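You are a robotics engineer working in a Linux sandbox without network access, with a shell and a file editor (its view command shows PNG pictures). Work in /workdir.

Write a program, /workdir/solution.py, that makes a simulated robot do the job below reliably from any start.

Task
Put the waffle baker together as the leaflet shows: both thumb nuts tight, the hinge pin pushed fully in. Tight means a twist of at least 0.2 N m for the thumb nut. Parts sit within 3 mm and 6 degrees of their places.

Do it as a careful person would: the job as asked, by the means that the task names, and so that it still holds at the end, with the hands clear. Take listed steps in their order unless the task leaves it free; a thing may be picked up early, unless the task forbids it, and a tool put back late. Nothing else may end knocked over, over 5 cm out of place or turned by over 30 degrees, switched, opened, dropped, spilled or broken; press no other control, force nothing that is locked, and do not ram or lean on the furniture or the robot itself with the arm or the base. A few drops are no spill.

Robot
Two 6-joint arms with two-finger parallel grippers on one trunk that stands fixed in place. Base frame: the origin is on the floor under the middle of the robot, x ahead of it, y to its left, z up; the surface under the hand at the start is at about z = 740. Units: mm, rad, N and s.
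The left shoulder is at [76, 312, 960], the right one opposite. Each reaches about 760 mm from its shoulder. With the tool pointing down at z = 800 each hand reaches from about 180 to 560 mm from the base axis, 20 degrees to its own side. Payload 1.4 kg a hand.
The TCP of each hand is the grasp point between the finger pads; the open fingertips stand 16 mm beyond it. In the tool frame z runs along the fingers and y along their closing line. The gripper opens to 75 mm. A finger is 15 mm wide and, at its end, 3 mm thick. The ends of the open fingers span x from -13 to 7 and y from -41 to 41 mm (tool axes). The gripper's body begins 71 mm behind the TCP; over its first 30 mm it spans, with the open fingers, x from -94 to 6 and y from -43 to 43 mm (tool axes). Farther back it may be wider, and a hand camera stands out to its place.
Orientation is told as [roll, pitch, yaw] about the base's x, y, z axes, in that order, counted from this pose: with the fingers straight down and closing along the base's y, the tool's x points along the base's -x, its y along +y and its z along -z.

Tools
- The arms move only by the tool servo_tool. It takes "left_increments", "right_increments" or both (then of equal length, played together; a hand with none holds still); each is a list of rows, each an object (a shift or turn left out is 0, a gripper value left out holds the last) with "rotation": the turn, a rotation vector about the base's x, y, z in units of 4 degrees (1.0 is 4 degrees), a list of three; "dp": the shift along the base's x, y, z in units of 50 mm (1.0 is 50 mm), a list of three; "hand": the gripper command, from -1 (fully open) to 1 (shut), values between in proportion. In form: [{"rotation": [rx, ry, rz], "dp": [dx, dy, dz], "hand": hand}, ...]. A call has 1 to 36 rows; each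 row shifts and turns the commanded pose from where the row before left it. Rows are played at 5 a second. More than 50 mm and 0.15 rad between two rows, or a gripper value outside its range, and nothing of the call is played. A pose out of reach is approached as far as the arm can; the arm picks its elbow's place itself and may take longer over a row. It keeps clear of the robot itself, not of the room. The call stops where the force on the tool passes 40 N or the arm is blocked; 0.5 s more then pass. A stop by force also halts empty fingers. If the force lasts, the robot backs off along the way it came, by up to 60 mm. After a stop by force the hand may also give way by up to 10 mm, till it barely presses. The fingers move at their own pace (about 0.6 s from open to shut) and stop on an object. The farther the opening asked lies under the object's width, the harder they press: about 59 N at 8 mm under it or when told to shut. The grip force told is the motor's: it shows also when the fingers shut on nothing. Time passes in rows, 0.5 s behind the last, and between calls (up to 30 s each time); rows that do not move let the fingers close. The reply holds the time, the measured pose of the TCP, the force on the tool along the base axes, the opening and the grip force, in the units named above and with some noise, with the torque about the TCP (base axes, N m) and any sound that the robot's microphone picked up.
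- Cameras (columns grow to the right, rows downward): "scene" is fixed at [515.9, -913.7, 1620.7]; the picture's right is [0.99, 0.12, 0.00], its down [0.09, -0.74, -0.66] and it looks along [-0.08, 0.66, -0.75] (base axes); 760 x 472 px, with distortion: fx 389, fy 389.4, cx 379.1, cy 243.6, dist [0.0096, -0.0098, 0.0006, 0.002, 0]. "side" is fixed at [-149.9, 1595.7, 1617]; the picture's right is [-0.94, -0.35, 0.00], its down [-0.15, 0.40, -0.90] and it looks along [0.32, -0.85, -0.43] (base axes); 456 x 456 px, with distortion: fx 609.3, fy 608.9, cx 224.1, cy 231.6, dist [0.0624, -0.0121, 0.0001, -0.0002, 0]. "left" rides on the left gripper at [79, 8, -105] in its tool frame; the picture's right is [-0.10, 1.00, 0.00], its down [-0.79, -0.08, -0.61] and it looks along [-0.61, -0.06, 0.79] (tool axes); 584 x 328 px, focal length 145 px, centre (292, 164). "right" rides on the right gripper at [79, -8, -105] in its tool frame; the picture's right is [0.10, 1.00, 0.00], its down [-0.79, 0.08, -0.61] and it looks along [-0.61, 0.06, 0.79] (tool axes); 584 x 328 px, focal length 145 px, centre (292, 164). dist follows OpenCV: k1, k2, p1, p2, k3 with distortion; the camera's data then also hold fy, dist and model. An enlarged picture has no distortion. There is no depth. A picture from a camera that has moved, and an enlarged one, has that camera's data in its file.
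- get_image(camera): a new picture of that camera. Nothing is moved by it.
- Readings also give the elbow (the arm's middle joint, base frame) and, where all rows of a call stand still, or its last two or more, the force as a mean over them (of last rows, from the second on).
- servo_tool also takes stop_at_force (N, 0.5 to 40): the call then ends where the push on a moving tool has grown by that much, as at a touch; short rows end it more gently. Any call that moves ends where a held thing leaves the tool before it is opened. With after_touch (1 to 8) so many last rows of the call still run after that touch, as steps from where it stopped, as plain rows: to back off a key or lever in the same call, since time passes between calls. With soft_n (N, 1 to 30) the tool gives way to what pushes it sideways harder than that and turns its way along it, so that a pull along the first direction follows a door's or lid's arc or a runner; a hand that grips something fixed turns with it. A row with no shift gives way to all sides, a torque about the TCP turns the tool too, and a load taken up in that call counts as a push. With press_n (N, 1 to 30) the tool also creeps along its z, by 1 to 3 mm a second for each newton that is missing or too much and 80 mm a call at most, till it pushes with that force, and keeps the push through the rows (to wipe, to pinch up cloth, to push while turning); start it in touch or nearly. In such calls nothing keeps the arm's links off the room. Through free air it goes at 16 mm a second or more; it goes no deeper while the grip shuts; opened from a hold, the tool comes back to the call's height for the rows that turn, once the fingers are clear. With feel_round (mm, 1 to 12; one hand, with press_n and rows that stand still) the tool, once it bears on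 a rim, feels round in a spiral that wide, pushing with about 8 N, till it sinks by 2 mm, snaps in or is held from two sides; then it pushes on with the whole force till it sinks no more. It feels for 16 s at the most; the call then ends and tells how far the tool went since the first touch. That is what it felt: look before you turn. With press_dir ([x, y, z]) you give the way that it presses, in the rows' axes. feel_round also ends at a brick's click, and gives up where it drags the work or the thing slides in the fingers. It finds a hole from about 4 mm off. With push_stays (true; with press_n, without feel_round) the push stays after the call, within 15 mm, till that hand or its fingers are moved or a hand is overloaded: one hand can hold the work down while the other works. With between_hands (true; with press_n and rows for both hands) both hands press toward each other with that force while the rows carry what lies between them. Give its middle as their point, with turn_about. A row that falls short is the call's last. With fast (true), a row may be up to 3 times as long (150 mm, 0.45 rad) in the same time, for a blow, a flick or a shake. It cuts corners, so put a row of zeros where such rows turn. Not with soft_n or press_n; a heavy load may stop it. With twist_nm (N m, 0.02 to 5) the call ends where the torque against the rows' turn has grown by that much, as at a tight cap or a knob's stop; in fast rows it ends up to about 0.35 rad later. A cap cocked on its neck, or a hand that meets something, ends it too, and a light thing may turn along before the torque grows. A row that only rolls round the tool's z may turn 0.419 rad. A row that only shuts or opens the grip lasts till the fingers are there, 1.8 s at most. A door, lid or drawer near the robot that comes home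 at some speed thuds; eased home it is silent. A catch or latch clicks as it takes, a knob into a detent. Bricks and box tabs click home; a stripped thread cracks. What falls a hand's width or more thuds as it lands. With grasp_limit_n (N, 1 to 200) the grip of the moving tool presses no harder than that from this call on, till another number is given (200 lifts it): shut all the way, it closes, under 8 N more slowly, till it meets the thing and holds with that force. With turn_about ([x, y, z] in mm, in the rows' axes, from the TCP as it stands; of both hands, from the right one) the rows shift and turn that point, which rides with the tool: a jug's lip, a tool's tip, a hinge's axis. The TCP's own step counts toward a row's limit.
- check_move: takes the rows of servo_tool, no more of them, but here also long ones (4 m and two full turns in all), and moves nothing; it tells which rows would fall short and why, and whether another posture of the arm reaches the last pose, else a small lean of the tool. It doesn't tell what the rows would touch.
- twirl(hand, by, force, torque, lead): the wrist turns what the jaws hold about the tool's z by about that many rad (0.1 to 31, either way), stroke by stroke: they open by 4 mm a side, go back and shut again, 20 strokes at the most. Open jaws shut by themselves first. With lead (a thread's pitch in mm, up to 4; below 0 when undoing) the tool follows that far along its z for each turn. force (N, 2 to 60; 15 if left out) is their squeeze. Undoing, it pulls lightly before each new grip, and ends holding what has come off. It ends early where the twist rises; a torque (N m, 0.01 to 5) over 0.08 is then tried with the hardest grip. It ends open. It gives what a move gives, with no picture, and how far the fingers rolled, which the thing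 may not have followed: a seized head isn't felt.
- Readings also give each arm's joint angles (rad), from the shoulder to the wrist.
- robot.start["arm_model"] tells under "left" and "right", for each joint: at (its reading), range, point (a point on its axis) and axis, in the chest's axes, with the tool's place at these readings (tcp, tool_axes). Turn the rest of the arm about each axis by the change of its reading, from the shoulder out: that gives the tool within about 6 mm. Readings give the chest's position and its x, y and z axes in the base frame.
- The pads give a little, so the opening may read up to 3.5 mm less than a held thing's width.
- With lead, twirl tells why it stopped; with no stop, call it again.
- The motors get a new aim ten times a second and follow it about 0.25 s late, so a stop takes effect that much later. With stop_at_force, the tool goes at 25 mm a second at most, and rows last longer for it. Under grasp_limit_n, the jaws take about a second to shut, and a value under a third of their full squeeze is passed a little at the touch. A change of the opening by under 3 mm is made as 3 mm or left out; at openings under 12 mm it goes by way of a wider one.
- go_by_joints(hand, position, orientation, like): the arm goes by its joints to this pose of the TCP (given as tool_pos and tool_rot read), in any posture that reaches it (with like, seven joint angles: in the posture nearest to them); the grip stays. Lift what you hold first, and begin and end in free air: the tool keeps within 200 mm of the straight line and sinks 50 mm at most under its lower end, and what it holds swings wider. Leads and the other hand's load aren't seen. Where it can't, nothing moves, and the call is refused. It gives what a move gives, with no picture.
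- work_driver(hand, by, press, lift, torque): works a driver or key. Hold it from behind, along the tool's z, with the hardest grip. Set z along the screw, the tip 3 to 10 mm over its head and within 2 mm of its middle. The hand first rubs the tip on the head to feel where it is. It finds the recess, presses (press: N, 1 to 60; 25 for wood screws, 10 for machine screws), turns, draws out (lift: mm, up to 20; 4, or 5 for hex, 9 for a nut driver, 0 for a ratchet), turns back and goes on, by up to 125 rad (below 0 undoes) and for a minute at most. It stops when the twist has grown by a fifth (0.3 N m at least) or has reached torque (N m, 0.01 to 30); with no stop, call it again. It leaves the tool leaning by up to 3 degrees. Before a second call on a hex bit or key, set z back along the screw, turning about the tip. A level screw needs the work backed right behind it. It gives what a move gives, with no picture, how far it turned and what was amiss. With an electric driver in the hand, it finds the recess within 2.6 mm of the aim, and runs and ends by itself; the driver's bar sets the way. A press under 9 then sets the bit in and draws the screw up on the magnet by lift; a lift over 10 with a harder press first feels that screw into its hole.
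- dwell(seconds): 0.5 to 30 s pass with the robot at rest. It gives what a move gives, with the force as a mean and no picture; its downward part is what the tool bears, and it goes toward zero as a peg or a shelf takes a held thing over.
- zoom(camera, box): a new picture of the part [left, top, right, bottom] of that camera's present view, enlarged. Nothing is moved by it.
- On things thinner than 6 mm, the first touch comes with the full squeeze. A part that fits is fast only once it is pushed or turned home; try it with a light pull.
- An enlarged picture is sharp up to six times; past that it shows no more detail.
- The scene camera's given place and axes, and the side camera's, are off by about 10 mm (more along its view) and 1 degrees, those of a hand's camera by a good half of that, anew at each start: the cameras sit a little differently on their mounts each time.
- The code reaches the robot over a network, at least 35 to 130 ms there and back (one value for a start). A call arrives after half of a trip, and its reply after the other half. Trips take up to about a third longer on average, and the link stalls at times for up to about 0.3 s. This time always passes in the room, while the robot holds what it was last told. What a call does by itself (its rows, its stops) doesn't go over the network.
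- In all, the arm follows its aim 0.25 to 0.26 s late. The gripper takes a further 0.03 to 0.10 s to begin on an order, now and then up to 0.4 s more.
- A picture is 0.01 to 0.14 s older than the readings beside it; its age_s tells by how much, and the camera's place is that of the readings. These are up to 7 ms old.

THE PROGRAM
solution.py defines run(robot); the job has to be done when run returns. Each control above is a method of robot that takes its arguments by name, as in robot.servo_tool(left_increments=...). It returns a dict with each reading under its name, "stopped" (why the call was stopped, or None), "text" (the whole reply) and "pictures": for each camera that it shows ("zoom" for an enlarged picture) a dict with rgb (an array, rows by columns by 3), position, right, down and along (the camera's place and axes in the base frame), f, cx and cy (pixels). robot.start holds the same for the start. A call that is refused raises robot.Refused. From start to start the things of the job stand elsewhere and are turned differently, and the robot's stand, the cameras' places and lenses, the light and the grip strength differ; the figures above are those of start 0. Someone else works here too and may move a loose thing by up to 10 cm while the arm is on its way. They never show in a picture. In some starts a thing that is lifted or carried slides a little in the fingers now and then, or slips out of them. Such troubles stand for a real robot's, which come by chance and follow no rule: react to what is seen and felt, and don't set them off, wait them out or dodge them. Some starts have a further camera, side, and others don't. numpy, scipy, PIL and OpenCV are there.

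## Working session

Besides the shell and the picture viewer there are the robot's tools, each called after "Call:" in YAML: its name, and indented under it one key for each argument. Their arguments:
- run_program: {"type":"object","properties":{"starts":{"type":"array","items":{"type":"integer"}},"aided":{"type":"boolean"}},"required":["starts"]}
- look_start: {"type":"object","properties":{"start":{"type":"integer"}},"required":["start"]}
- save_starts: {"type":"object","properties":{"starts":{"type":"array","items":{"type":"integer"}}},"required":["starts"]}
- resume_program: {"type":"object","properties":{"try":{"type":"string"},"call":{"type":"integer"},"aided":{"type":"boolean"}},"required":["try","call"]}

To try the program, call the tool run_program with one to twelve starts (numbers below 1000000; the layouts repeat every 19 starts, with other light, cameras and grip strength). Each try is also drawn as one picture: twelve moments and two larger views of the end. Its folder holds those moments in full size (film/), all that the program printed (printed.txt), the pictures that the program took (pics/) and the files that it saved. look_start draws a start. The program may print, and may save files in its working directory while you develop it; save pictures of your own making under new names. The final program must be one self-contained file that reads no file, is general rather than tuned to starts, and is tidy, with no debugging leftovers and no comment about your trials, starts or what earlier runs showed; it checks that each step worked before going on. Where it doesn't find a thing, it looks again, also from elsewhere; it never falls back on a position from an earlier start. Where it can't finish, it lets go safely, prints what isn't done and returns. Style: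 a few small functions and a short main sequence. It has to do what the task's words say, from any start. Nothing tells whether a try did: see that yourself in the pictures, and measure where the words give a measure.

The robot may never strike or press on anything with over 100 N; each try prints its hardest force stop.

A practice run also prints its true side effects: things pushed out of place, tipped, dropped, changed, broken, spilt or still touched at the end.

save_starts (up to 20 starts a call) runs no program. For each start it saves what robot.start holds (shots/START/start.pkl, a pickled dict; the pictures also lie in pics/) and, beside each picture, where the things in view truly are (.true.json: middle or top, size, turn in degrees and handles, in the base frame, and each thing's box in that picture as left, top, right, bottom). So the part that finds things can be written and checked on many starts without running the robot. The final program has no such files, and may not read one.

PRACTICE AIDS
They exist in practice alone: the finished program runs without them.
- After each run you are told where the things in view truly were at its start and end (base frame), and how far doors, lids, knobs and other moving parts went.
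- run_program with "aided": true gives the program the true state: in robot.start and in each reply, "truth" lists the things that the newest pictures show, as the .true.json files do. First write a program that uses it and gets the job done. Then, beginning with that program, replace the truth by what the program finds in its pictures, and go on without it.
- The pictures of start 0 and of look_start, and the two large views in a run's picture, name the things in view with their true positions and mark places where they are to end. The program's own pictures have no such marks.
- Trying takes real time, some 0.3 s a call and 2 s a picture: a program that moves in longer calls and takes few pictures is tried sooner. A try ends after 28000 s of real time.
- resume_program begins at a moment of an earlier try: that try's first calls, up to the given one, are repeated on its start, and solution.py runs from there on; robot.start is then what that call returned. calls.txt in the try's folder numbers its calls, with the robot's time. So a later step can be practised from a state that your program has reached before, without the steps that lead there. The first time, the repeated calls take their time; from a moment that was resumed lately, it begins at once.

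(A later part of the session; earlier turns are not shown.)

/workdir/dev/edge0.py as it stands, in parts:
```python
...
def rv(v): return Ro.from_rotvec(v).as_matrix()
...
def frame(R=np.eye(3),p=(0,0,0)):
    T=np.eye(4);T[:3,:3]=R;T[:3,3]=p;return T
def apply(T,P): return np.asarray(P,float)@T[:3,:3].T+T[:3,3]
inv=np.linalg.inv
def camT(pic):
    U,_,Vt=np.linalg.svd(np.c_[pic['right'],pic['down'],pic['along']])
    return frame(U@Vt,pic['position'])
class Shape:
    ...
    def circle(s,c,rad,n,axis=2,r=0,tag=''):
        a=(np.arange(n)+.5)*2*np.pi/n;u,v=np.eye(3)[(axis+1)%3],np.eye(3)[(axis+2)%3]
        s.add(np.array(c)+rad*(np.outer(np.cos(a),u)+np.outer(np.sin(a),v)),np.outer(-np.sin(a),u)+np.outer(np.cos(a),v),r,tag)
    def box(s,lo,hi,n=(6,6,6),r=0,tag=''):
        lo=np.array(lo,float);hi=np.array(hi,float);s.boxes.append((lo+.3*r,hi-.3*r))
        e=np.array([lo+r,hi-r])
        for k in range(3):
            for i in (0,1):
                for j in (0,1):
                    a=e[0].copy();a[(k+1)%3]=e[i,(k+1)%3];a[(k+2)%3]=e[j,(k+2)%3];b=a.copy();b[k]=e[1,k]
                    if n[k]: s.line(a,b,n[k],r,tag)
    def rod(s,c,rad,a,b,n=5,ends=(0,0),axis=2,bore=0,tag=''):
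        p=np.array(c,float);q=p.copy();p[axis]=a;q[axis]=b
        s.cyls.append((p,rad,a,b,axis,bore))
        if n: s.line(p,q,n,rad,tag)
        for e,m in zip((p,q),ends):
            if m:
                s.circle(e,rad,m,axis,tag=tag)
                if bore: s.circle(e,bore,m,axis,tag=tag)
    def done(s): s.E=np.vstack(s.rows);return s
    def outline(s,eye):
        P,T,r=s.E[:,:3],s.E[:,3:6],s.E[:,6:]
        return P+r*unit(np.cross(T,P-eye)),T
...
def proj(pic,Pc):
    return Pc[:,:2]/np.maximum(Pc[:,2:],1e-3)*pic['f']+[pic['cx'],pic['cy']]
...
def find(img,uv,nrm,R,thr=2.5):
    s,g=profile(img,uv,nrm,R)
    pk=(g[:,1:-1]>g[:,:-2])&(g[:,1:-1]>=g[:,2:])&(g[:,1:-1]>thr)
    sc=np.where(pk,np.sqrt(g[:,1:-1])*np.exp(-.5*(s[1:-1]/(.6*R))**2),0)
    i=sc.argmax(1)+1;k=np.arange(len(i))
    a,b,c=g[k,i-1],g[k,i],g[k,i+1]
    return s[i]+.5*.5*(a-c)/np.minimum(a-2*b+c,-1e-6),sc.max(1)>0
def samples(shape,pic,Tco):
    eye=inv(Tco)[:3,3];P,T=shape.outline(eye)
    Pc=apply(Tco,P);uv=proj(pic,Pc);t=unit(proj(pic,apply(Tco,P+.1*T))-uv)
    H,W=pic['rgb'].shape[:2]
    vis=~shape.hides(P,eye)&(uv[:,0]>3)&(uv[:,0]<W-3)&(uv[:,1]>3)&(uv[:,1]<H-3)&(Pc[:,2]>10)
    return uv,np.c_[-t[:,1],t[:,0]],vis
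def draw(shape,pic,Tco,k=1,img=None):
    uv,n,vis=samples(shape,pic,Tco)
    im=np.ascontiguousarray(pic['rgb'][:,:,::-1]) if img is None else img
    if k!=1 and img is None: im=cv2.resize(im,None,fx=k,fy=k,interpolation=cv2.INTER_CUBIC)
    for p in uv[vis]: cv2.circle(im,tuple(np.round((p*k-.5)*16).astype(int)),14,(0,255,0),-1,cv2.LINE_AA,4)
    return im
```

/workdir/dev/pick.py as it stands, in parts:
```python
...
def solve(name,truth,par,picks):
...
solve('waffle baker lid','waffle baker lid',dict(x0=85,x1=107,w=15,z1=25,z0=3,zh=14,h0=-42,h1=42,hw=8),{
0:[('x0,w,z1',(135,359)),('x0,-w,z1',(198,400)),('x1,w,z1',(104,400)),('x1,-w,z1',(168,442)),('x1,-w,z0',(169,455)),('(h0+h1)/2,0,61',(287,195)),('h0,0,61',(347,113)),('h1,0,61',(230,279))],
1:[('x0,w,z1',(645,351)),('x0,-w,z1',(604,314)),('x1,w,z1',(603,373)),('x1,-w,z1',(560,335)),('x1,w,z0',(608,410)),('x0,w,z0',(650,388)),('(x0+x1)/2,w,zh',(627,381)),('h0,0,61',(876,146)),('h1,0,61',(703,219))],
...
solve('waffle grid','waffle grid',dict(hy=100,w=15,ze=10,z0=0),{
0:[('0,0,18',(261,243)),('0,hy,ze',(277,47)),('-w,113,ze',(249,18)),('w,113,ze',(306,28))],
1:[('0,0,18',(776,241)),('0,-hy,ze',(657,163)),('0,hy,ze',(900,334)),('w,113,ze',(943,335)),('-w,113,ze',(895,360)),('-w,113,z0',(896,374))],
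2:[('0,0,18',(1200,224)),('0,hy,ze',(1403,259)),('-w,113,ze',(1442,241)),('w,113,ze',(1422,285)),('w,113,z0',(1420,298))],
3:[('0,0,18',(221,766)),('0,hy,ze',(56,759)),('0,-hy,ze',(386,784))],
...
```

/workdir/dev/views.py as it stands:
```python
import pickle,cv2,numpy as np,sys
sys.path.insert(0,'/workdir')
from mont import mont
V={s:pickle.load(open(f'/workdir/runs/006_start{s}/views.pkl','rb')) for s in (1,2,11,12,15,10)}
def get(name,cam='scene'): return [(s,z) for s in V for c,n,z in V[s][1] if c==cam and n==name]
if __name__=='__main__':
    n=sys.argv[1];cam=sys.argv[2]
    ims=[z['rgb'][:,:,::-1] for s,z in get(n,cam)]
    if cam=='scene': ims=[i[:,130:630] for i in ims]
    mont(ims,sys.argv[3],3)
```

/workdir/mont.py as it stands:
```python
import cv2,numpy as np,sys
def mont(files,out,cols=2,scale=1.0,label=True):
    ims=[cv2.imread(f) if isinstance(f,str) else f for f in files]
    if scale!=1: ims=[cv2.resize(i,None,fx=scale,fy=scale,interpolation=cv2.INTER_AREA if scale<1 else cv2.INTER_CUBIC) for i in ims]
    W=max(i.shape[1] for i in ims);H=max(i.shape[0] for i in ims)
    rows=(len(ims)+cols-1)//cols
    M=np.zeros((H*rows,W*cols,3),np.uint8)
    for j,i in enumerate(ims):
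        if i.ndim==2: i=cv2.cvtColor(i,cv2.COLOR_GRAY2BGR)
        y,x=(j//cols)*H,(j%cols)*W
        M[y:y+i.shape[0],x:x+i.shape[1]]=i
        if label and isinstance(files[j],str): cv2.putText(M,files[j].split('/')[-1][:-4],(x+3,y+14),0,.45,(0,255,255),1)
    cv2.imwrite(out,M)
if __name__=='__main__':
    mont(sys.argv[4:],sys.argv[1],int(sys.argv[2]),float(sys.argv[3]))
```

```bash
cd /workdir; python3 - <<'E'
s=open('dev/pick.py').read()
s=s.replace("0:[('x0,w,z1',(135,359)),('x0,-w,z1',(198,400)),('x1,w,z1',(104,400)),('x1,-w,z1',(168,442)),('x1,-w,z0',(169,455))","0:[('x0,-w,z1',(135,359)),('x0,w,z1',(198,400)),('x1,-w,z1',(104,400)),('x1,w,z1',(168,442)),('x1,w,z0',(169,455))")
s=s.replace("('0,hy,ze',(277,47)),('-w,113,ze',(249,18)),('w,113,ze',(306,28))","('0,-hy,ze',(277,47)),('w,-113,ze',(249,18)),('-w,-113,ze',(306,28))")
s=s.replace("('0,-hy,ze',(657,163)),('0,hy,ze',(900,334)),('w,113,ze',(943,335)),('-w,113,ze',(895,360)),('-w,113,z0',(896,374))","('0,hy,ze',(657,163)),('0,-hy,ze',(900,334)),('w,-113,ze',(943,335)),('-w,-113,ze',(895,360)),('-w,-113,z0',(896,374))")
s=s.replace("('0,hy,ze',(1403,259)),('-w,113,ze',(1442,241)),('w,113,ze',(1422,285)),('w,113,z0',(1420,298))","('0,-hy,ze',(1403,259)),('w,-113,ze',(1442,241)),('-w,-113,ze',(1422,285)),('-w,-113,z0',(1420,298))")
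open('dev/pick.py','w').write(s)
E
python3 dev/pick.py
cat > dev/shapefit.py <<'E'
import sys;sys.path.insert(0,'/workdir/dev')
from edge0 import *
from views import *
np.set_printoptions(precision=2,suppress=True,linewidth=170)
def base(p):
    s=Shape();g=type('o',(),p)
    s.box([g.xf,-118,0],[g.xf+268,118,g.zp],(40,40,0),r=g.rp)
    s.rod([0,0,0],g.rh,g.zp,g.zc,5,(40,60));s.rod([0,0,0],g.rt,g.zc,g.zheat,0,(0,60))
    for y in(-g.sy,g.sy):
        s.rod([0,y,0],g.rs,g.zp,g.zs,6,(16,20));s.rod([0,y,0],g.rst,g.zs,g.zt,6,(0,0));s.circle([0,y,g.zt],g.rst-.7,8)
    s.box([g.x0,-g.b,g.zp],[g.x1,-g.a,89],(8,5,12));s.box([g.x0,g.a,g.zp],[g.x1,g.b2,89],(8,5,12))
    for y in(-g.b,-g.a,g.a): s.circle([(g.x0+g.x1)/2,y,g.zh],g.rhole,16,1)
    return s.done()
Pb=dict(xf=-153,zp=20,rp=4,rh=49,zc=47,rt=45,zheat=51,sy=100,rs=8,zs=46,rst=3,zt=71,x0=88,x1=108,a=17,b=26,b2=33,zh=78,rhole=5.5)
def lid(p):
    s=Shape();g=type('o',(),p)
    s.rod([0,0,0],g.r,g.zb,g.zr,4,(80,80));s.rod([0,0,0],60,g.zr,28,0);s.rod([0,0,0],40,g.zr,35,0)
    s.box([g.x0,-g.w,g.z0],[g.x1,g.w,g.z1],(8,10,8));s.box([70,-g.w,g.z0+2],[g.x0,g.w,g.z1],(5,0,0))
    for y in(-g.w,g.w): s.circle([(g.x0+g.x1)/2,y,g.zh],g.rhole,16,1)
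    s.box([-g.hl,-g.hw,g.hz0],[g.hl,g.hw,g.hz1],(20,6,4),r=g.hr)
    return s.done()
Pl=dict(r=75,zb=0,zr=16,x0=87,x1=107,w=15,z0=6,z1=25,zh=15,rhole=5.5,hl=45,hw=9,hz0=47,hz1=61,hr=3)
def grid(p):
    s=Shape();g=type('o',(),p)
    s.rod([0,0,0],g.r,0,g.zt,4,(0,80),bore=g.ri);s.rod([0,0,0],g.r,0,g.zf,0,(80,0))
    for k in(-1,1):
        y=sorted([k*69,k*g.ye]);s.box([-g.w,y[0],g.z0],[g.w,y[1],g.ze],(8,10,3));s.circle([0,k*g.hy,g.ze],g.rhole,16)
    s.box([-g.rib,-65,g.zf],[g.rib,65,g.zrib],(0,24,0));s.box([-65,-g.rib,g.zf],[65,g.rib,g.zrib],(24,0,0))
    for i in range(4):
        for j in range(4):
            if (i,j) in((3,1),(1,3),(2,2),(3,2),(2,3),(3,3)): continue
            for a in(-1,1):
                for b in(-1,1):
                    x,y=a*(g.p0+i*g.pp),b*(g.p0+j*g.pp);s.box([x-g.pw,y-g.pw,g.zpeg-.01],[x+g.pw,y+g.pw,g.zpeg],(2,2,0))
    return s.done()
Pg=dict(r=70,ri=66,zt=18,zf=9,ye=113,w=13,z0=0,ze=10,hy=100,rhole=4,rib=2,zrib=17,p0=12,pp=15,pw=3.5,zpeg=17)
def ring(p):
    s=Shape();g=type('o',(),p)
    s.rod([0,0,0],g.r,0,g.zt,4,(0,80),bore=g.r2);s.circle([0,0,0],g.r,80);s.rod([0,0,0],g.r2+1,0,g.zf,0,bore=g.r4);s.circle([0,0,g.zf],g.r2,60)
    s.rod([0,0,0],g.r3,0,g.zi,0,(0,80),bore=g.r4);s.circle([0,0,0],g.r4,60);s.circle([0,0,g.zf],g.r3,60)
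    return s.done()
Pr=dict(r=87,r2=84.5,zt=20,zf=2.5,r3=53,r4=50.5,zi=12)
def fit(build,par,views,Ts,fixed=(),Rs=(10,8,6,4,3,3,2.5,2.5),out='/workdir/v/a.png',cols=3,full=False):
    par=dict(par);keys=[k for k in par if k not in fixed];Ts=list(Ts);p0=dict(par)
    for R in Rs:
        sh=build(par);alt=[build({**par,k:par[k]+.01}) for k in keys]
        J=[];r=[]
        for i,(pic,T) in enumerate(zip(views,Ts)):
            img=cv2.GaussianBlur(pic['rgb'].astype('f4'),(0,0),.7)
            uv,n,vis=samples(sh,pic,T);d,ok=find(img,uv,n,R);m=vis&ok
            eye=inv(T)[:3,3];P=sh.outline(eye)[0]
            j=np.zeros((len(uv),len(keys)+6*len(Ts)))
            for k,a in enumerate(alt): j[:,k]=((proj(pic,apply(T,a.outline(eye)[0]))-uv)*n).sum(1)/.01
            for k in range(6):
                e=np.zeros(6);e[k]=.01
                j[:,len(keys)+6*i+k]=((proj(pic,apply(T@frame(rv(e[3:]/100),e[:3]),P))-uv)*n).sum(1)/.01
            J.append(j[m]);r.append(d[m])
        J=np.vstack(J);r=np.concatenate(r);x=np.zeros(J.shape[1])
        lam=np.r_[np.full(len(keys),.5),np.tile([.01,.01,.01,1,1,.1],len(Ts))]
        for it in range(8):
            w=1/(1+((r-J@x)/(R*.25))**2)**2 if it else np.ones(len(r))
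            x=np.linalg.solve(J.T@(J*w[:,None])+np.diag(lam),J.T@(w*r))
        for k,v in zip(keys,x): par[k]+=v
        Ts=[T@frame(rv(e[3:]/100),e[:3]) for T,e in zip(Ts,x[len(keys):].reshape(-1,6))]
    print({k:round(float(v),2) for k,v in par.items()},np.median(np.abs(r)))
    sh=build(par);ims=[draw(sh,p,T) for p,T in zip(views,Ts)]
    mont([i if full else i[:,130:630] for i in ims],out,cols)
    return par,Ts
def init(n): return pickle.load(open(f'/workdir/dev/init_{n}.pkl','rb'))
if __name__=='__main__':
    Ts=init('posts');vs=[z for s,z in get('posts')]
    vs+=[z for n in('base','studL','studR') for s,z in get(n)];Ts=Ts*4
    fit(base,Pb,vs,Ts,out='/workdir/v/a.png',cols=4)
    T=[t@frame(p=[-4,0,0]) for t in init('waffle baker lid')]
    fit(lid,Pl,[z for s,z in get('waffle baker lid')],T,fixed=('r','zb'),out='/workdir/v/b.png')
    fit(grid,Pg,[z for s,z in get('waffle grid')],init('waffle grid'),fixed=('r','zf'),out='/workdir/v/c.png')
E
python3 dev/shapefit.py; python3 -c "
import cv2;i=cv2.imread('v/a.png');cv2.imwrite('v/a.png',i[:473*3])"
```

```text
{'x0': 88.6, 'x1': 107.9, 'a': 17.2, 'b': 26.4, 'zp': 21.2, 'zh': 77.8, 'zs': 46.0, 'zt': 71.2, 'sy': 100.8, 'zheat': 51.4, 'xb': 115.1, 'xf': -153.0} 17.468948192834603
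[[ 21.3   -4.19  -0.93]
 [ 17.71  13.94  -0.34]
 [ 19.39 -20.26   0.08]
 [ 42.28  18.36   0.16]
 [ 36.14 -14.57   0.48]
 [ 14.69 -37.34  -0.8 ]]
{'x0': 83.2, 'x1': 103.2, 'w': 15.5, 'z1': 24.7, 'z0': 5.7, 'zh': 15.0, 'h0': -39.1, 'h1': 44.6, 'hw': 8.0} 11.469251560592852
[[ 14.62  -4.27  -0.52]
 [-13.18  16.5   -1.29]
 [-14.6  -20.46  -1.34]
 [ 17.5   23.87  -0.4 ]
 [  5.18 -19.64  -0.48]
 [-12.34 -29.11  -0.44]]
{'hy': 99.4, 'w': 13.0, 'ze': 14.1, 'z0': 6.0} 5.396388720891423
[[ -4.44  -2.82   0.11]
 [ -0.79  21.12  -0.87]
 [ -3.22 -20.76  -0.74]
 [ 37.62  40.98   0.7 ]
 [ 11.37 -21.59   0.06]
 [  2.32 -23.22  -0.69]]
{'xf': -150.1, 'zp': 21.7, 'rp': 4.28, 'rh': 50.31, 'zc': 45.92, 'rt': 46.29, 'zheat': 50.05, 'sy': 100.78, 'rs': 8.06, 'zs': 50.04, 'rst': 2.75, 'zt': 74.27, 'x0': 89.84, 'x1': 110.62, 'a': 17.3, 'b': 26.97, 'b2': 33.89, 'zh': 78.65, 'rhole': 2.66} 0.2376512736082077
{'r': 75.0, 'zb': 0.0, 'zr': 21.12, 'x0': 87.23, 'x1': 106.87, 'w': 15.85, 'z0': 5.12, 'z1': 24.7, 'zh': 15.12, 'rhole': 4.71, 'hl': 46.08, 'hw': 8.63, 'hz0': 45.61, 'hz1': 60.93, 'hr': 1.42} 0.30318590998649597
{'r': 70.0, 'ri': 69.87, 'zt': 19.27, 'zf': 9.0, 'ye': 116.34, 'w': 13.3, 'z0': 2.8, 'ze': 12.7, 'hy': 103.06, 'rhole': 4.02, 'rib': 1.78, 'zrib': 17.65, 'p0': 12.37, 'pp': 15.46, 'pw': 3.79, 'zpeg': 17.06} 0.10240160301327705
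```

View /workdir/v/a.png

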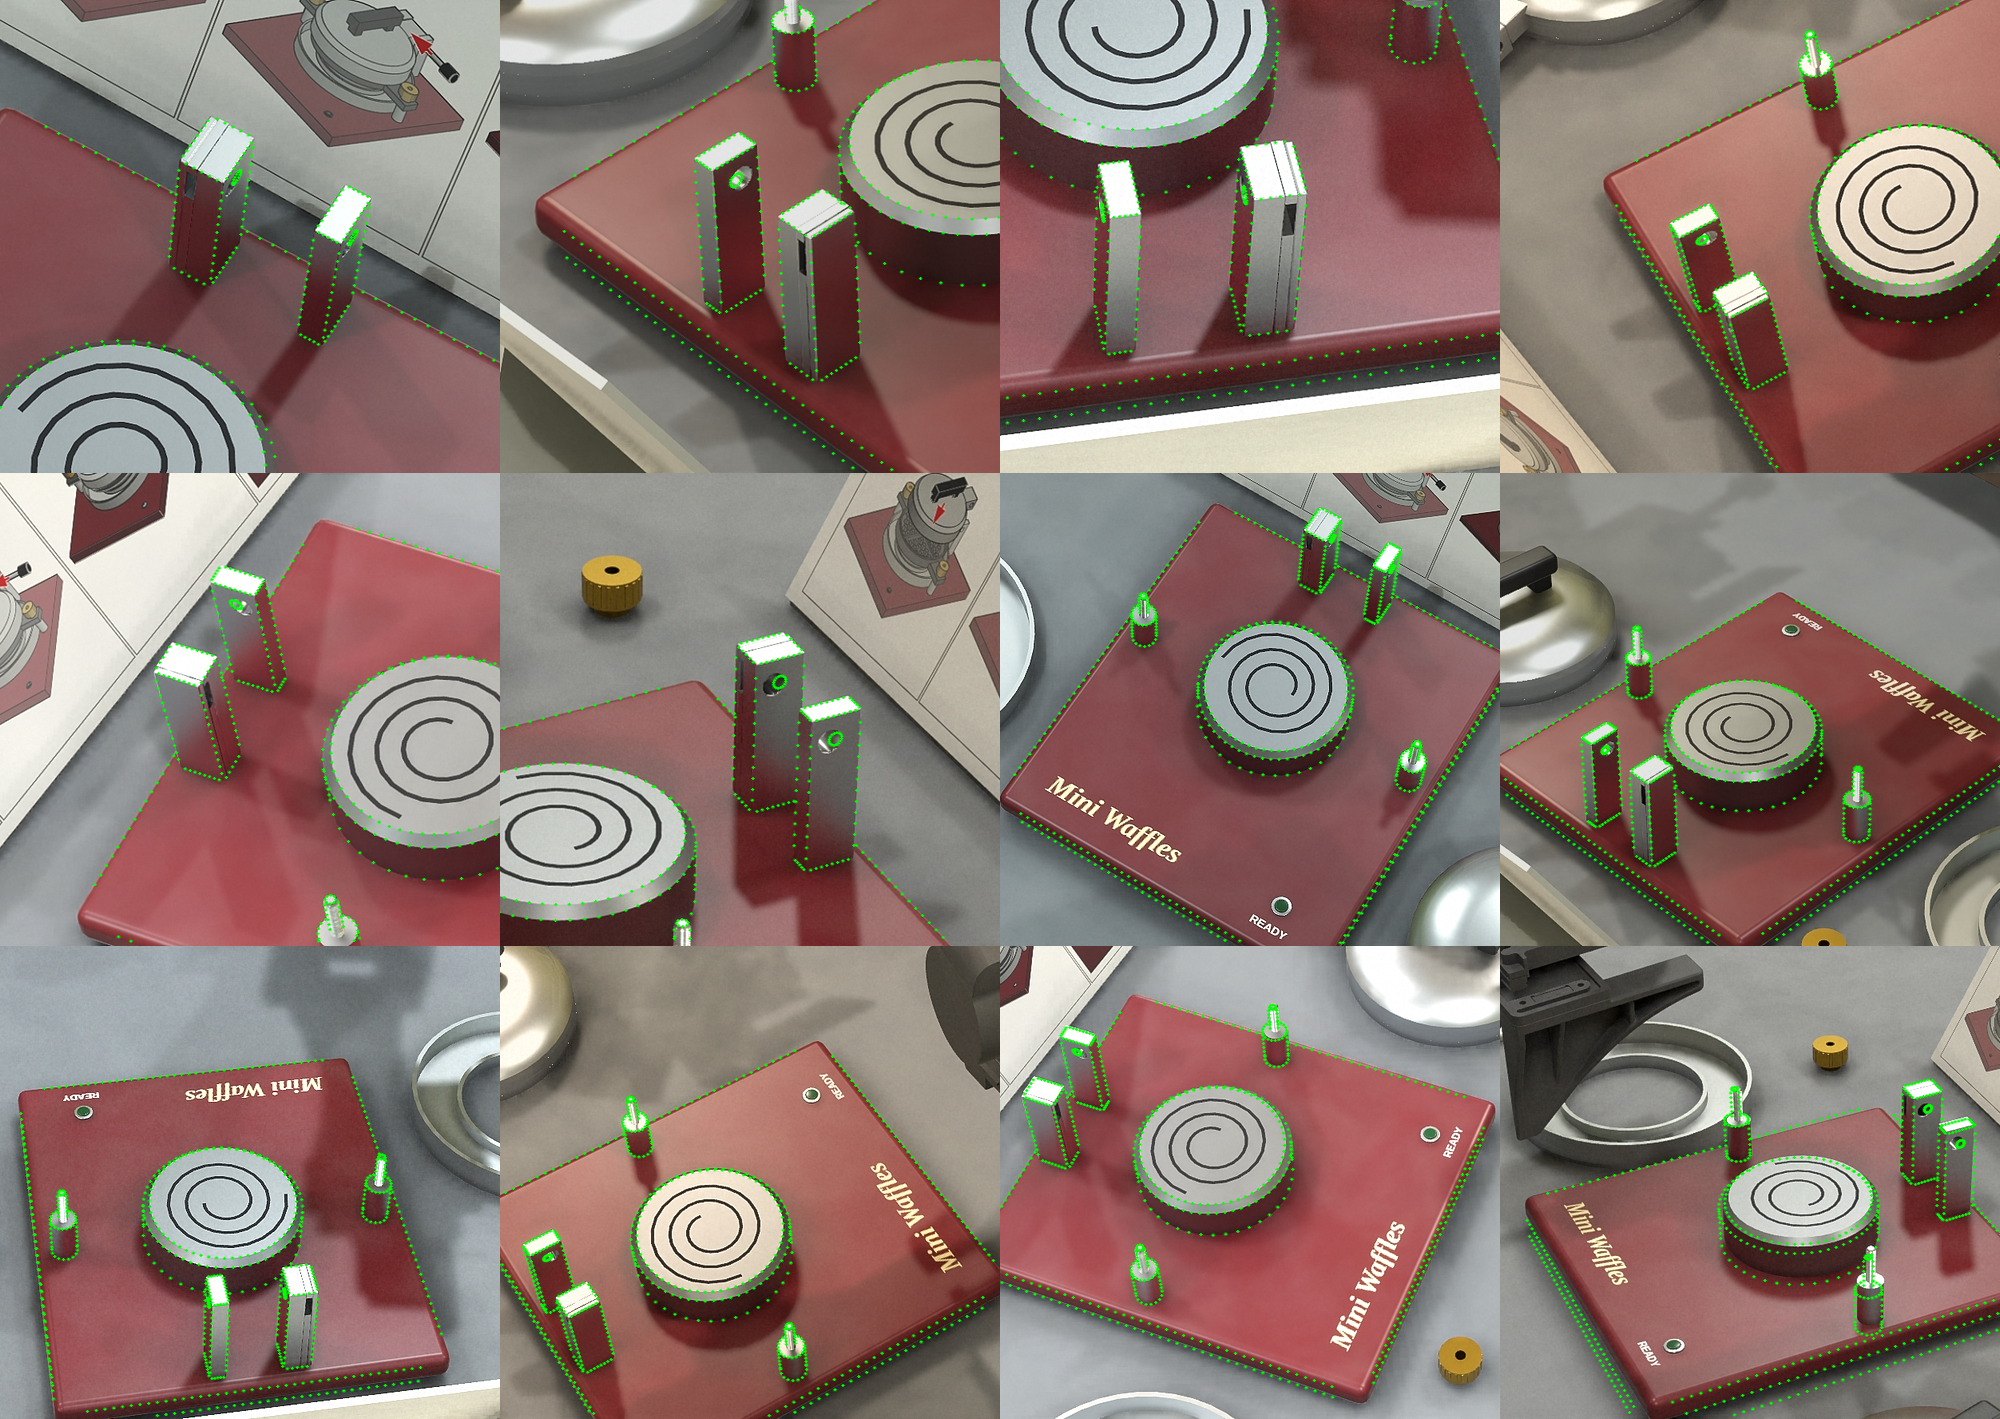

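```bash
cd /workdir; python3 - <<'E'
s=open('dev/shapefit.py').read()
s=s.replace("s.box([g.xf,-118,0],","s.box([g.xf,-118,g.zb],").replace("Pb=dict(xf=-153,zp=20,rp=4,rh=49,zc=47,rt=45,zheat=51,sy=100,rs=8,zs=46,rst=3,zt=71,x0=88,x1=108,a=17,b=26,b2=33,zh=78,rhole=5.5)","Pb=dict(xf=-150,zb=5,zp=20,rp=4,rh=50,zc=45,rt=46,zheat=49,sy=100,rs=8,zs=50,rst=3,zt=73,x0=88,x1=108,a=17,b=26.5,b2=33.5,zh=78,rhole=5.5)")
s=s.replace("def fit(build,par,views,Ts,","def fit(build,par,views,Ts,grp=None,show=None,")
s=s.replace("Ts=list(Ts);p0=dict(par)","Ts=list(Ts);p0=dict(par);grp=grp or list(range(len(views)))")
s=s.replace("for i,(pic,T) in enumerate(zip(views,Ts)):","for i,pic in zip(grp,views):\n            T=Ts[i]")
s=s.replace("ims=[draw(sh,p,T) for p,T in zip(views,Ts)]","ims=[draw(sh,p,Ts[i]) for p,i in zip(views,grp)];ims=[ims[i] for i in show] if show else ims")
s=s[:s.index("if __name__")]+'''def nut(p):
    s=Shape();g=type('o',(),p)
    s.rod([0,0,0],g.r,g.z0,g.z1,6,(30,30));s.rod([0,0,0],g.rb,0,g.z0,3,(20,0));s.circle([0,0,g.z1],g.rhole,16)
    return s.done()
def pin(p):
    s=Shape();g=type('o',(),p)
    s.rod([0,0,0],g.r,-g.lh,0,10,(20,20),axis=0);s.rod([0,0,0],g.rs,0,g.ls,20,(0,0),axis=0);s.circle([g.lt,0,0],g.rt,8,0)
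    return s.done()
def truthT(name,Ts,z=740):
    # carry the camera correction found at the base over to another thing
    out=[]
    for (s,pic),T in zip(get(name),Ts):
        b=[a for a in V[s][0] if a['name']=='waffle baker base'][0];t=[a for a in V[s][0] if a['name']==name][0]
        Wb=frame(rv([0,0,np.radians(b['yaw']+90)]),[*b['centre'][:2],740])@frame(p=[16,0,0])
        Tc=inv(camT(pic));d=(T@inv(Wb))@np.r_[b['centre'],1]-Tc@np.r_[b['centre'],1]
        Tc=frame(p=d[:3])@Tc
        out.append(Tc@frame(rv([0,0,np.radians(t['yaw'])]),[*t['centre'][:2],t['centre'][2]-t['size'][2]/2 if z else t['centre'][2]]))
    return out
if __name__=='__main__':
    Ts=init('posts');vs=[z for s,z in get('posts')]
    vs+=[z for n in('base','studL','studR') for s,z in get(n)]
    p,Tb=fit(base,Pb,vs,Ts,list(range(6))*4,[1,2,5,13,14,23],fixed=('sy','rhole'),out='/workdir/v/a.png',Rs=(8,6,4,3,3,2.5,2.5,2,2))
    pickle.dump(Tb,open('/workdir/dev/init_base.pkl','wb'))
    T=[t@frame(p=[-4,0,0]) for t in init('waffle baker lid')]
    fit(lid,dict(Pl,zr=19,w=16,hl=46,hz0=46,hr=2),[z for s,z in get('waffle baker lid')],T,fixed=('r','zb'),out='/workdir/v/b.png',Rs=(8,6,4,3,3,2.5,2.5,2,2))
    fit(grid,dict(Pg,z0=5,ze=13,pw=3.7),[z for s,z in get('waffle grid')],init('waffle grid'),fixed=('hy','zf'),out='/workdir/v/c.png',Rs=(5,4,3,3,2.5,2.5,2,2))
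    fit(ring,Pr,[z for s,z in get('drip ring')],truthT('drip ring',Tb),fixed=('r',),out='/workdir/v/d.png',Rs=(25,20,15,10,6,5,4,3,3,2.5,2.5,2,2))
'''
open('dev/shapefit.py','w').write(s)
E
python3 dev/shapefit.py; python3 mont.py v/e.png 1 1 v/b.png v/d.png
```

```text
{'xf': -149.94, 'zb': 3.2, 'zp': 22.08, 'rp': 6.33, 'rh': 50.02, 'zc': 46.08, 'rt': 46.0, 'zheat': 50.15, 'sy': 100.0, 'rs': 8.0, 'zs': 50.12, 'rst': 2.77, 'zt': 74.17, 'x0': 89.33, 'x1': 110.06, 'a': 17.22, 'b': 26.84, 'b2': 33.53, 'zh': 78.23, 'rhole': 5.5} 0.23290270566940308
{'r': 75.0, 'zb': 0.0, 'zr': 21.16, 'x0': 87.41, 'x1': 106.98, 'w': 15.84, 'z0': 5.14, 'z1': 24.8, 'zh': 15.17, 'rhole': 4.7, 'hl': 48.74, 'hw': 8.62, 'hz0': 45.54, 'hz1': 61.08, 'hr': 1.38} 0.23898018896579742
{'r': 69.97, 'ri': 67.63, 'zt': 19.4, 'zf': 9.0, 'ye': 112.88, 'w': 12.9, 'z0': 3.2, 'ze': 12.79, 'hy': 100.0, 'rhole': 3.9, 'rib': 1.7, 'zrib': 17.62, 'p0': 12.0, 'pp': 15.0, 'pw': 3.68, 'zpeg': 17.01} 0.10101108253002167
{'r': 87.0, 'r2': 86.99, 'zt': 9.02, 'zf': -0.0, 'r3': 51.1, 'r4': 51.1, 'zi': -0.0} 0.0718446746468544
```

View /workdir/v/e.png

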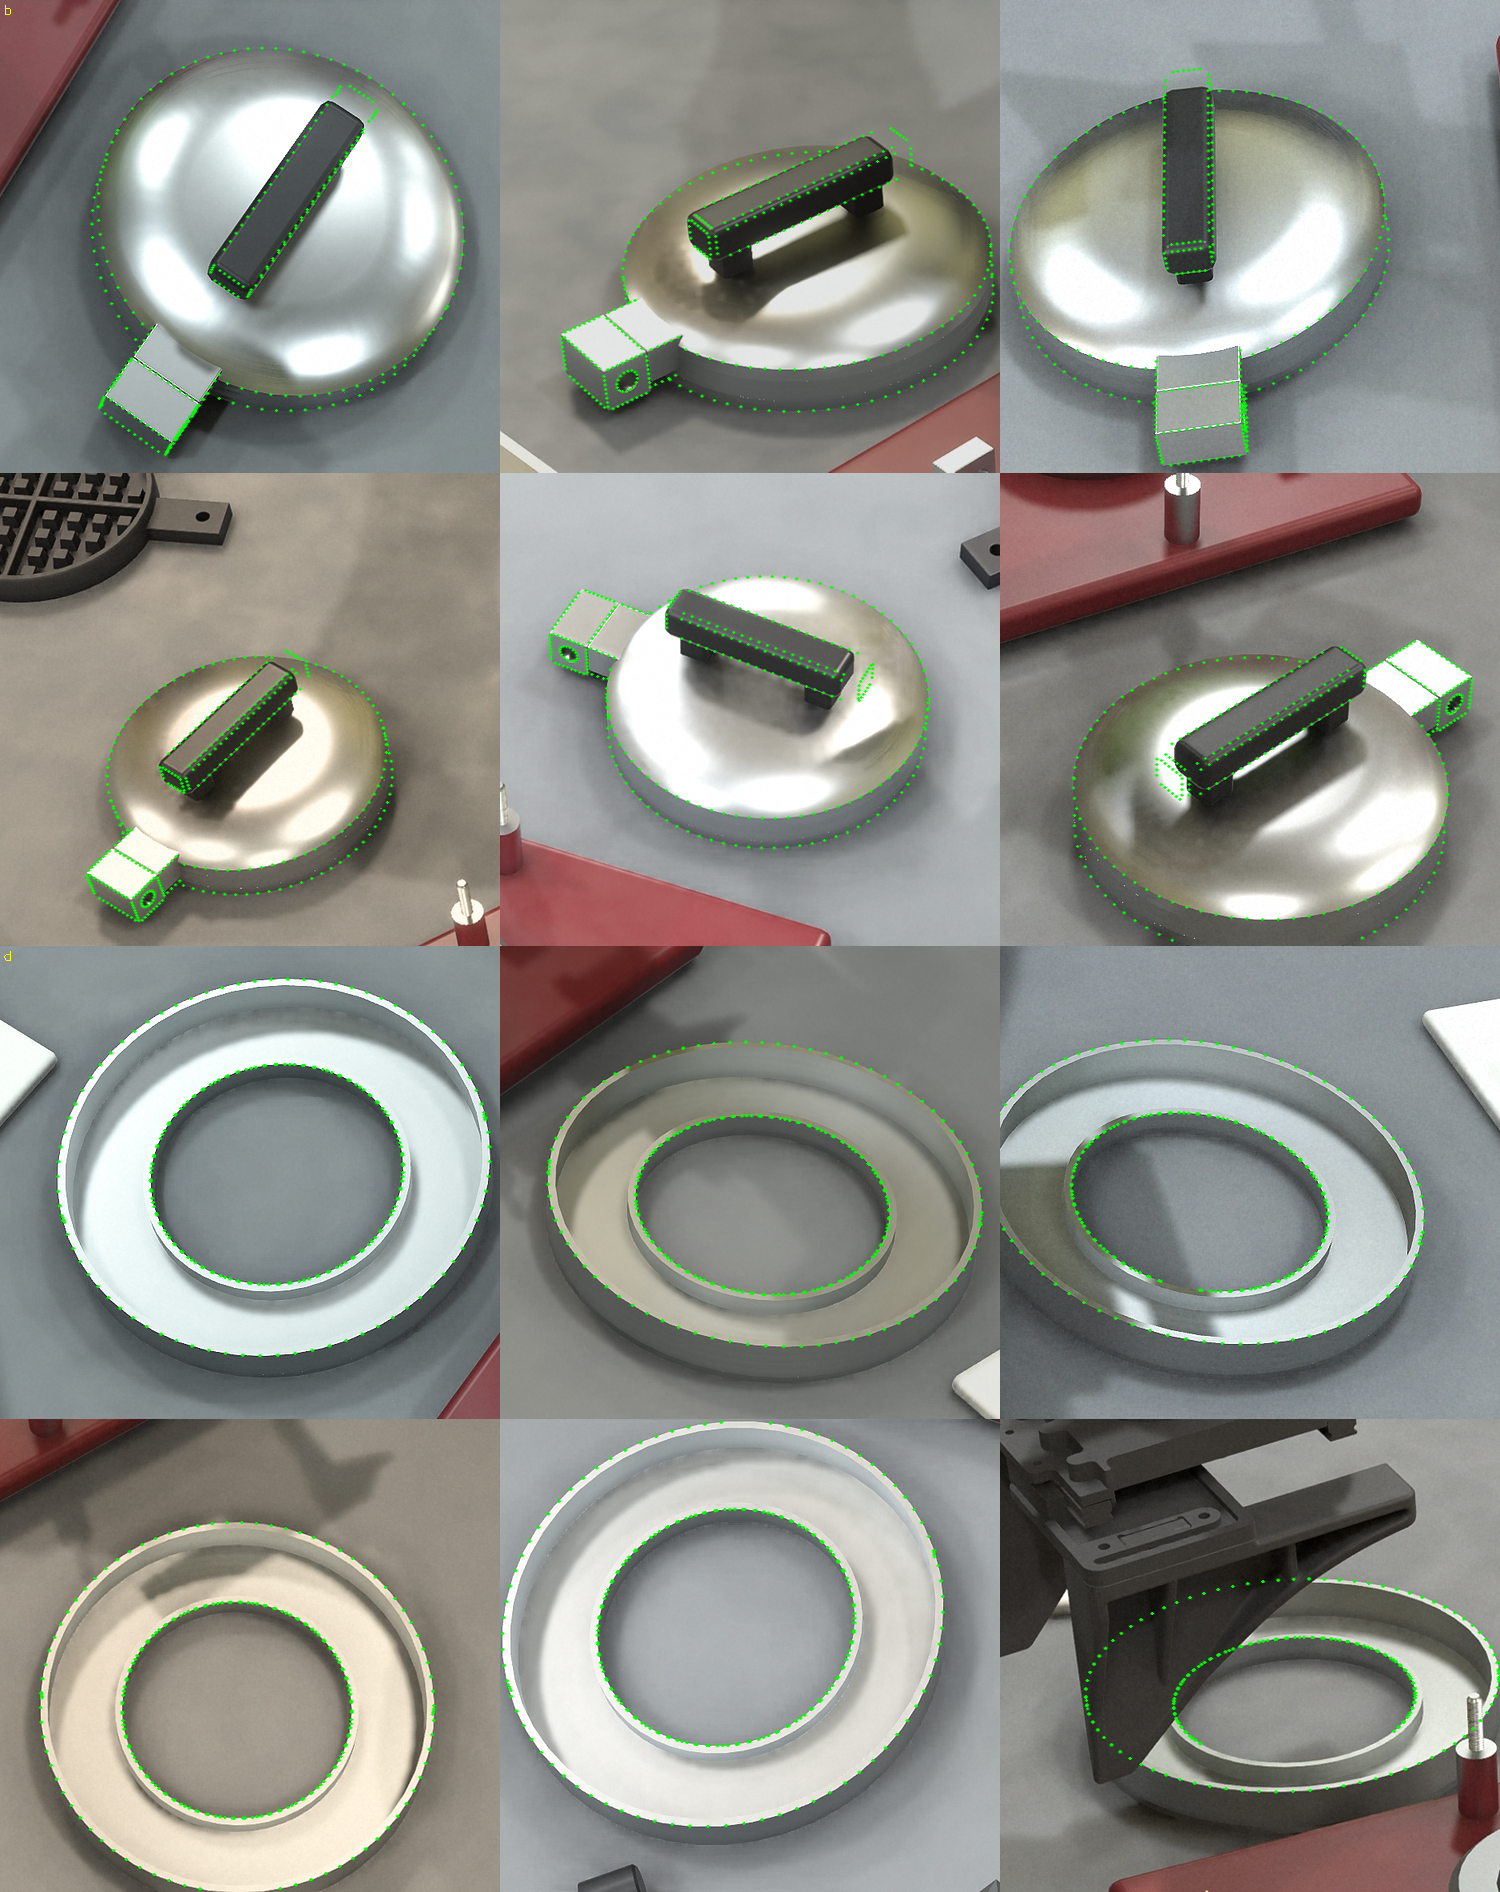

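```bash
cd /workdir; python3 - <<'E'
import sys;sys.path.insert(0,'dev')
from views import *
ims=[]
for n,idx in(('waffle baker lid',(0,1,2,3,4,5)),('waffle grid',(1,3,4)),):
    L=get(n,'side')
    for i in idx: ims.append(cv2.resize(L[i][1]['rgb'][:,:,::-1],(450,450))[75:375])
for n,idx in(('hinge pin',(0,1,3)),('thumb nut',(0,3,4))):
    L=get(n,'scene')
    for i in idx: ims.append(cv2.resize(L[i][1]['rgb'][136:336,230:530,::-1],(450,300),interpolation=cv2.INTER_CUBIC))
mont(ims,'v/a.png',3)
E
```

```text
(no output)
```

View /workdir/v/a.png

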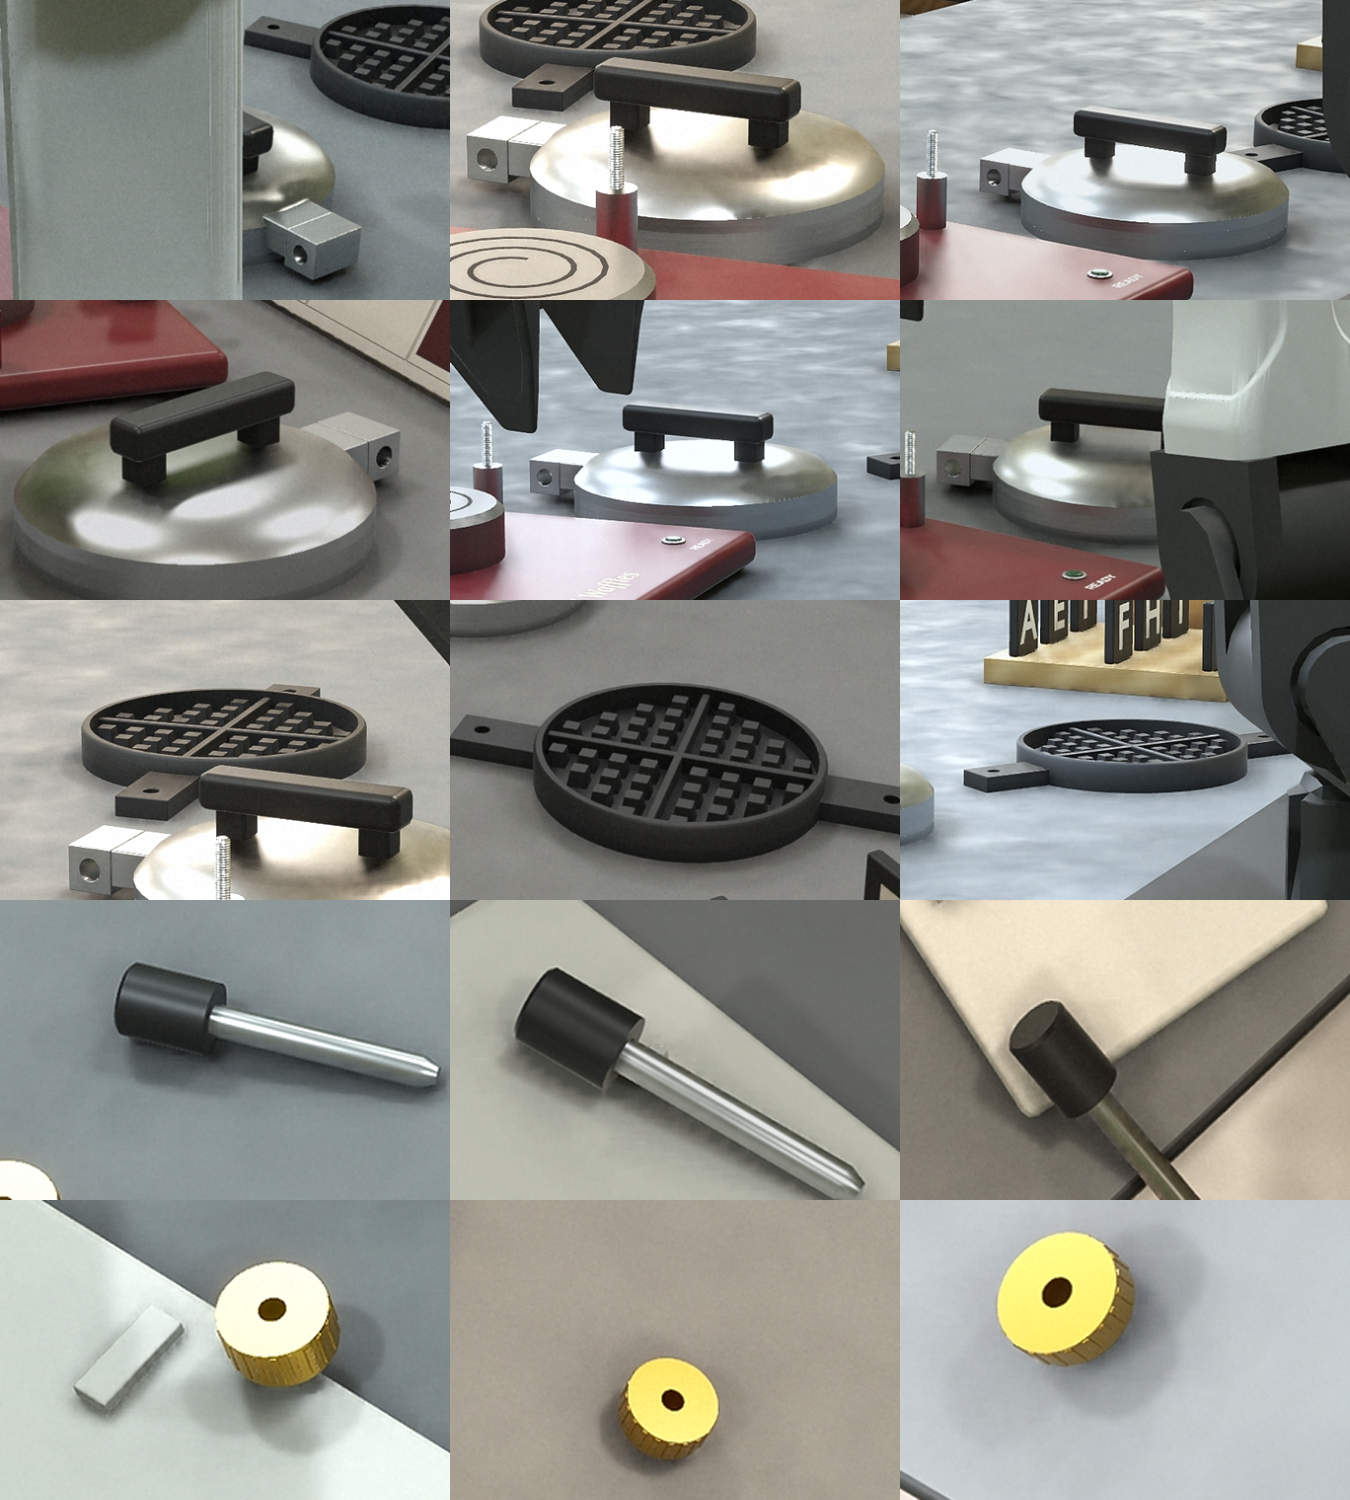

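```bash
cd /workdir; python3 - <<'E'
s=open('dev/shapefit.py').read()
s=s.replace("s.circle([(g.x0+g.x1)/2,y,g.zh],g.rhole,16,1)\n    return s.done()\nPb","s.circle([g.xh,y,g.zh],g.rhole,16,1)\n    return s.done()\nPb")
s=s.replace("Pb=dict(xf=-150,zb=5,zp=20,rp=4,rh=50,zc=45,rt=46,zheat=49,","Pb=dict(xh=97,xf=-150,zb=4,zp=22,rp=5,rh=50,zc=46,rt=46,zheat=50,").replace("zt=73,x0=88,x1=108","zt=74,x0=89.3,x1=110").replace("zh=78,rhole=5.5","zh=78,rhole=4.8")
s=s.replace("s.box([-g.hl,-g.hw,g.hz0],[g.hl,","s.box([g.h0,-g.hw,g.hz0],[g.hl,").replace("hl=45,","hl=48,h0=-40,")
s=s[:s.index("if __name__")]+'''if __name__=='__main__':
    Ts=init('base');vs=[z for s,z in get('posts')]
    vs+=[z for n in('base','studL','studR') for s,z in get(n)]
    p,Tb=fit(base,Pb,vs,Ts,list(range(6))*4,[1,2,5],fixed=('sy','zheat'),out='/workdir/v/a.png',Rs=(4,3,3,2.5,2.5,2,2))
    T=[t@frame(p=[-4,0,0]) for t in init('waffle baker lid')]
    fit(lid,dict(Pl,zr=21,w=16,hz0=46,hr=2.5,z0=5,rhole=4.7),[z for s,z in get('waffle baker lid')],T,show=[1,4,5],fixed=('r','zh'),out='/workdir/v/b.png',Rs=(6,4,3,3,2.5,2.5,2,2))
    fit(grid,dict(Pg,z0=2,ze=11.5,pw=3.7,zpeg=15.6,zrib=16.2,ri=66.5),[z for s,z in get('waffle grid')],[t@frame(p=[0,0,0]) for t in init('waffle grid')],show=[1,2,4],fixed=('hy','zf','zt'),out='/workdir/v/c.png',Rs=(4,3,3,2.5,2.5,2,2,2))
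    vs=[z for s,z in get('drip ring')]
    def ring0(p):
        s=Shape();s.circle([0,0,20],87,80);s.circle([0,0,11],51.1,60);return s.done()
    p,T=fit(ring0,{},vs,truthT('drip ring',Tb),Rs=(25,20,15,10,6,5,4,3,3,2.5,2.5,2,2),out='/workdir/v/d.png')
    fit(ring,dict(Pr,zi=11,r4=51.1,r3=54,r2=84),vs,T,show=[1,3,5],fixed=('r','zt'),out='/workdir/v/d.png',Rs=(4,3,3,2.5,2.5,2,2))
'''
open('dev/shapefit.py','w').write(s)
E
python3 dev/shapefit.py; python3 mont.py v/e.png 1 .9 v/a.png v/b.png v/c.png v/d.png
```

```text
{'xh': 97.2, 'xf': -149.93, 'zb': 3.08, 'zp': 21.85, 'rp': 5.98, 'rh': 50.06, 'zc': 45.94, 'rt': 46.05, 'zheat': 50.0, 'sy': 100.0, 'rs': 8.0, 'zs': 49.98, 'rst': 2.76, 'zt': 74.1, 'x0': 89.49, 'x1': 110.17, 'a': 17.22, 'b': 26.89, 'b2': 33.63, 'zh': 78.34, 'rhole': 4.61} 0.23179760575294495
{'r': 75.0, 'zb': -0.06, 'zr': 20.98, 'x0': 87.25, 'x1': 106.89, 'w': 15.86, 'z0': 5.07, 'z1': 24.54, 'zh': 15.0, 'rhole': 4.77, 'hl': 48.93, 'h0': -38.6, 'hw': 9.59, 'hz0': 45.69, 'hz1': 61.43, 'hr': 1.51} 0.2561219781637192
{'r': 70.44, 'ri': 67.27, 'zt': 18.0, 'zf': 9.0, 'ye': 112.92, 'w': 12.88, 'z0': 3.03, 'ze': 12.67, 'hy': 100.0, 'rhole': 3.9, 'rib': 1.71, 'zrib': 17.51, 'p0': 12.0, 'pp': 15.0, 'pw': 3.68, 'zpeg': 16.9} 0.10930036753416061
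{} 0.07956801354885101
{'r': 87.0, 'r2': 83.9, 'zt': 20.0, 'zf': 3.04, 'r3': 54.2, 'r4': 51.09, 'zi': 11.0} 0.10084658861160278
```

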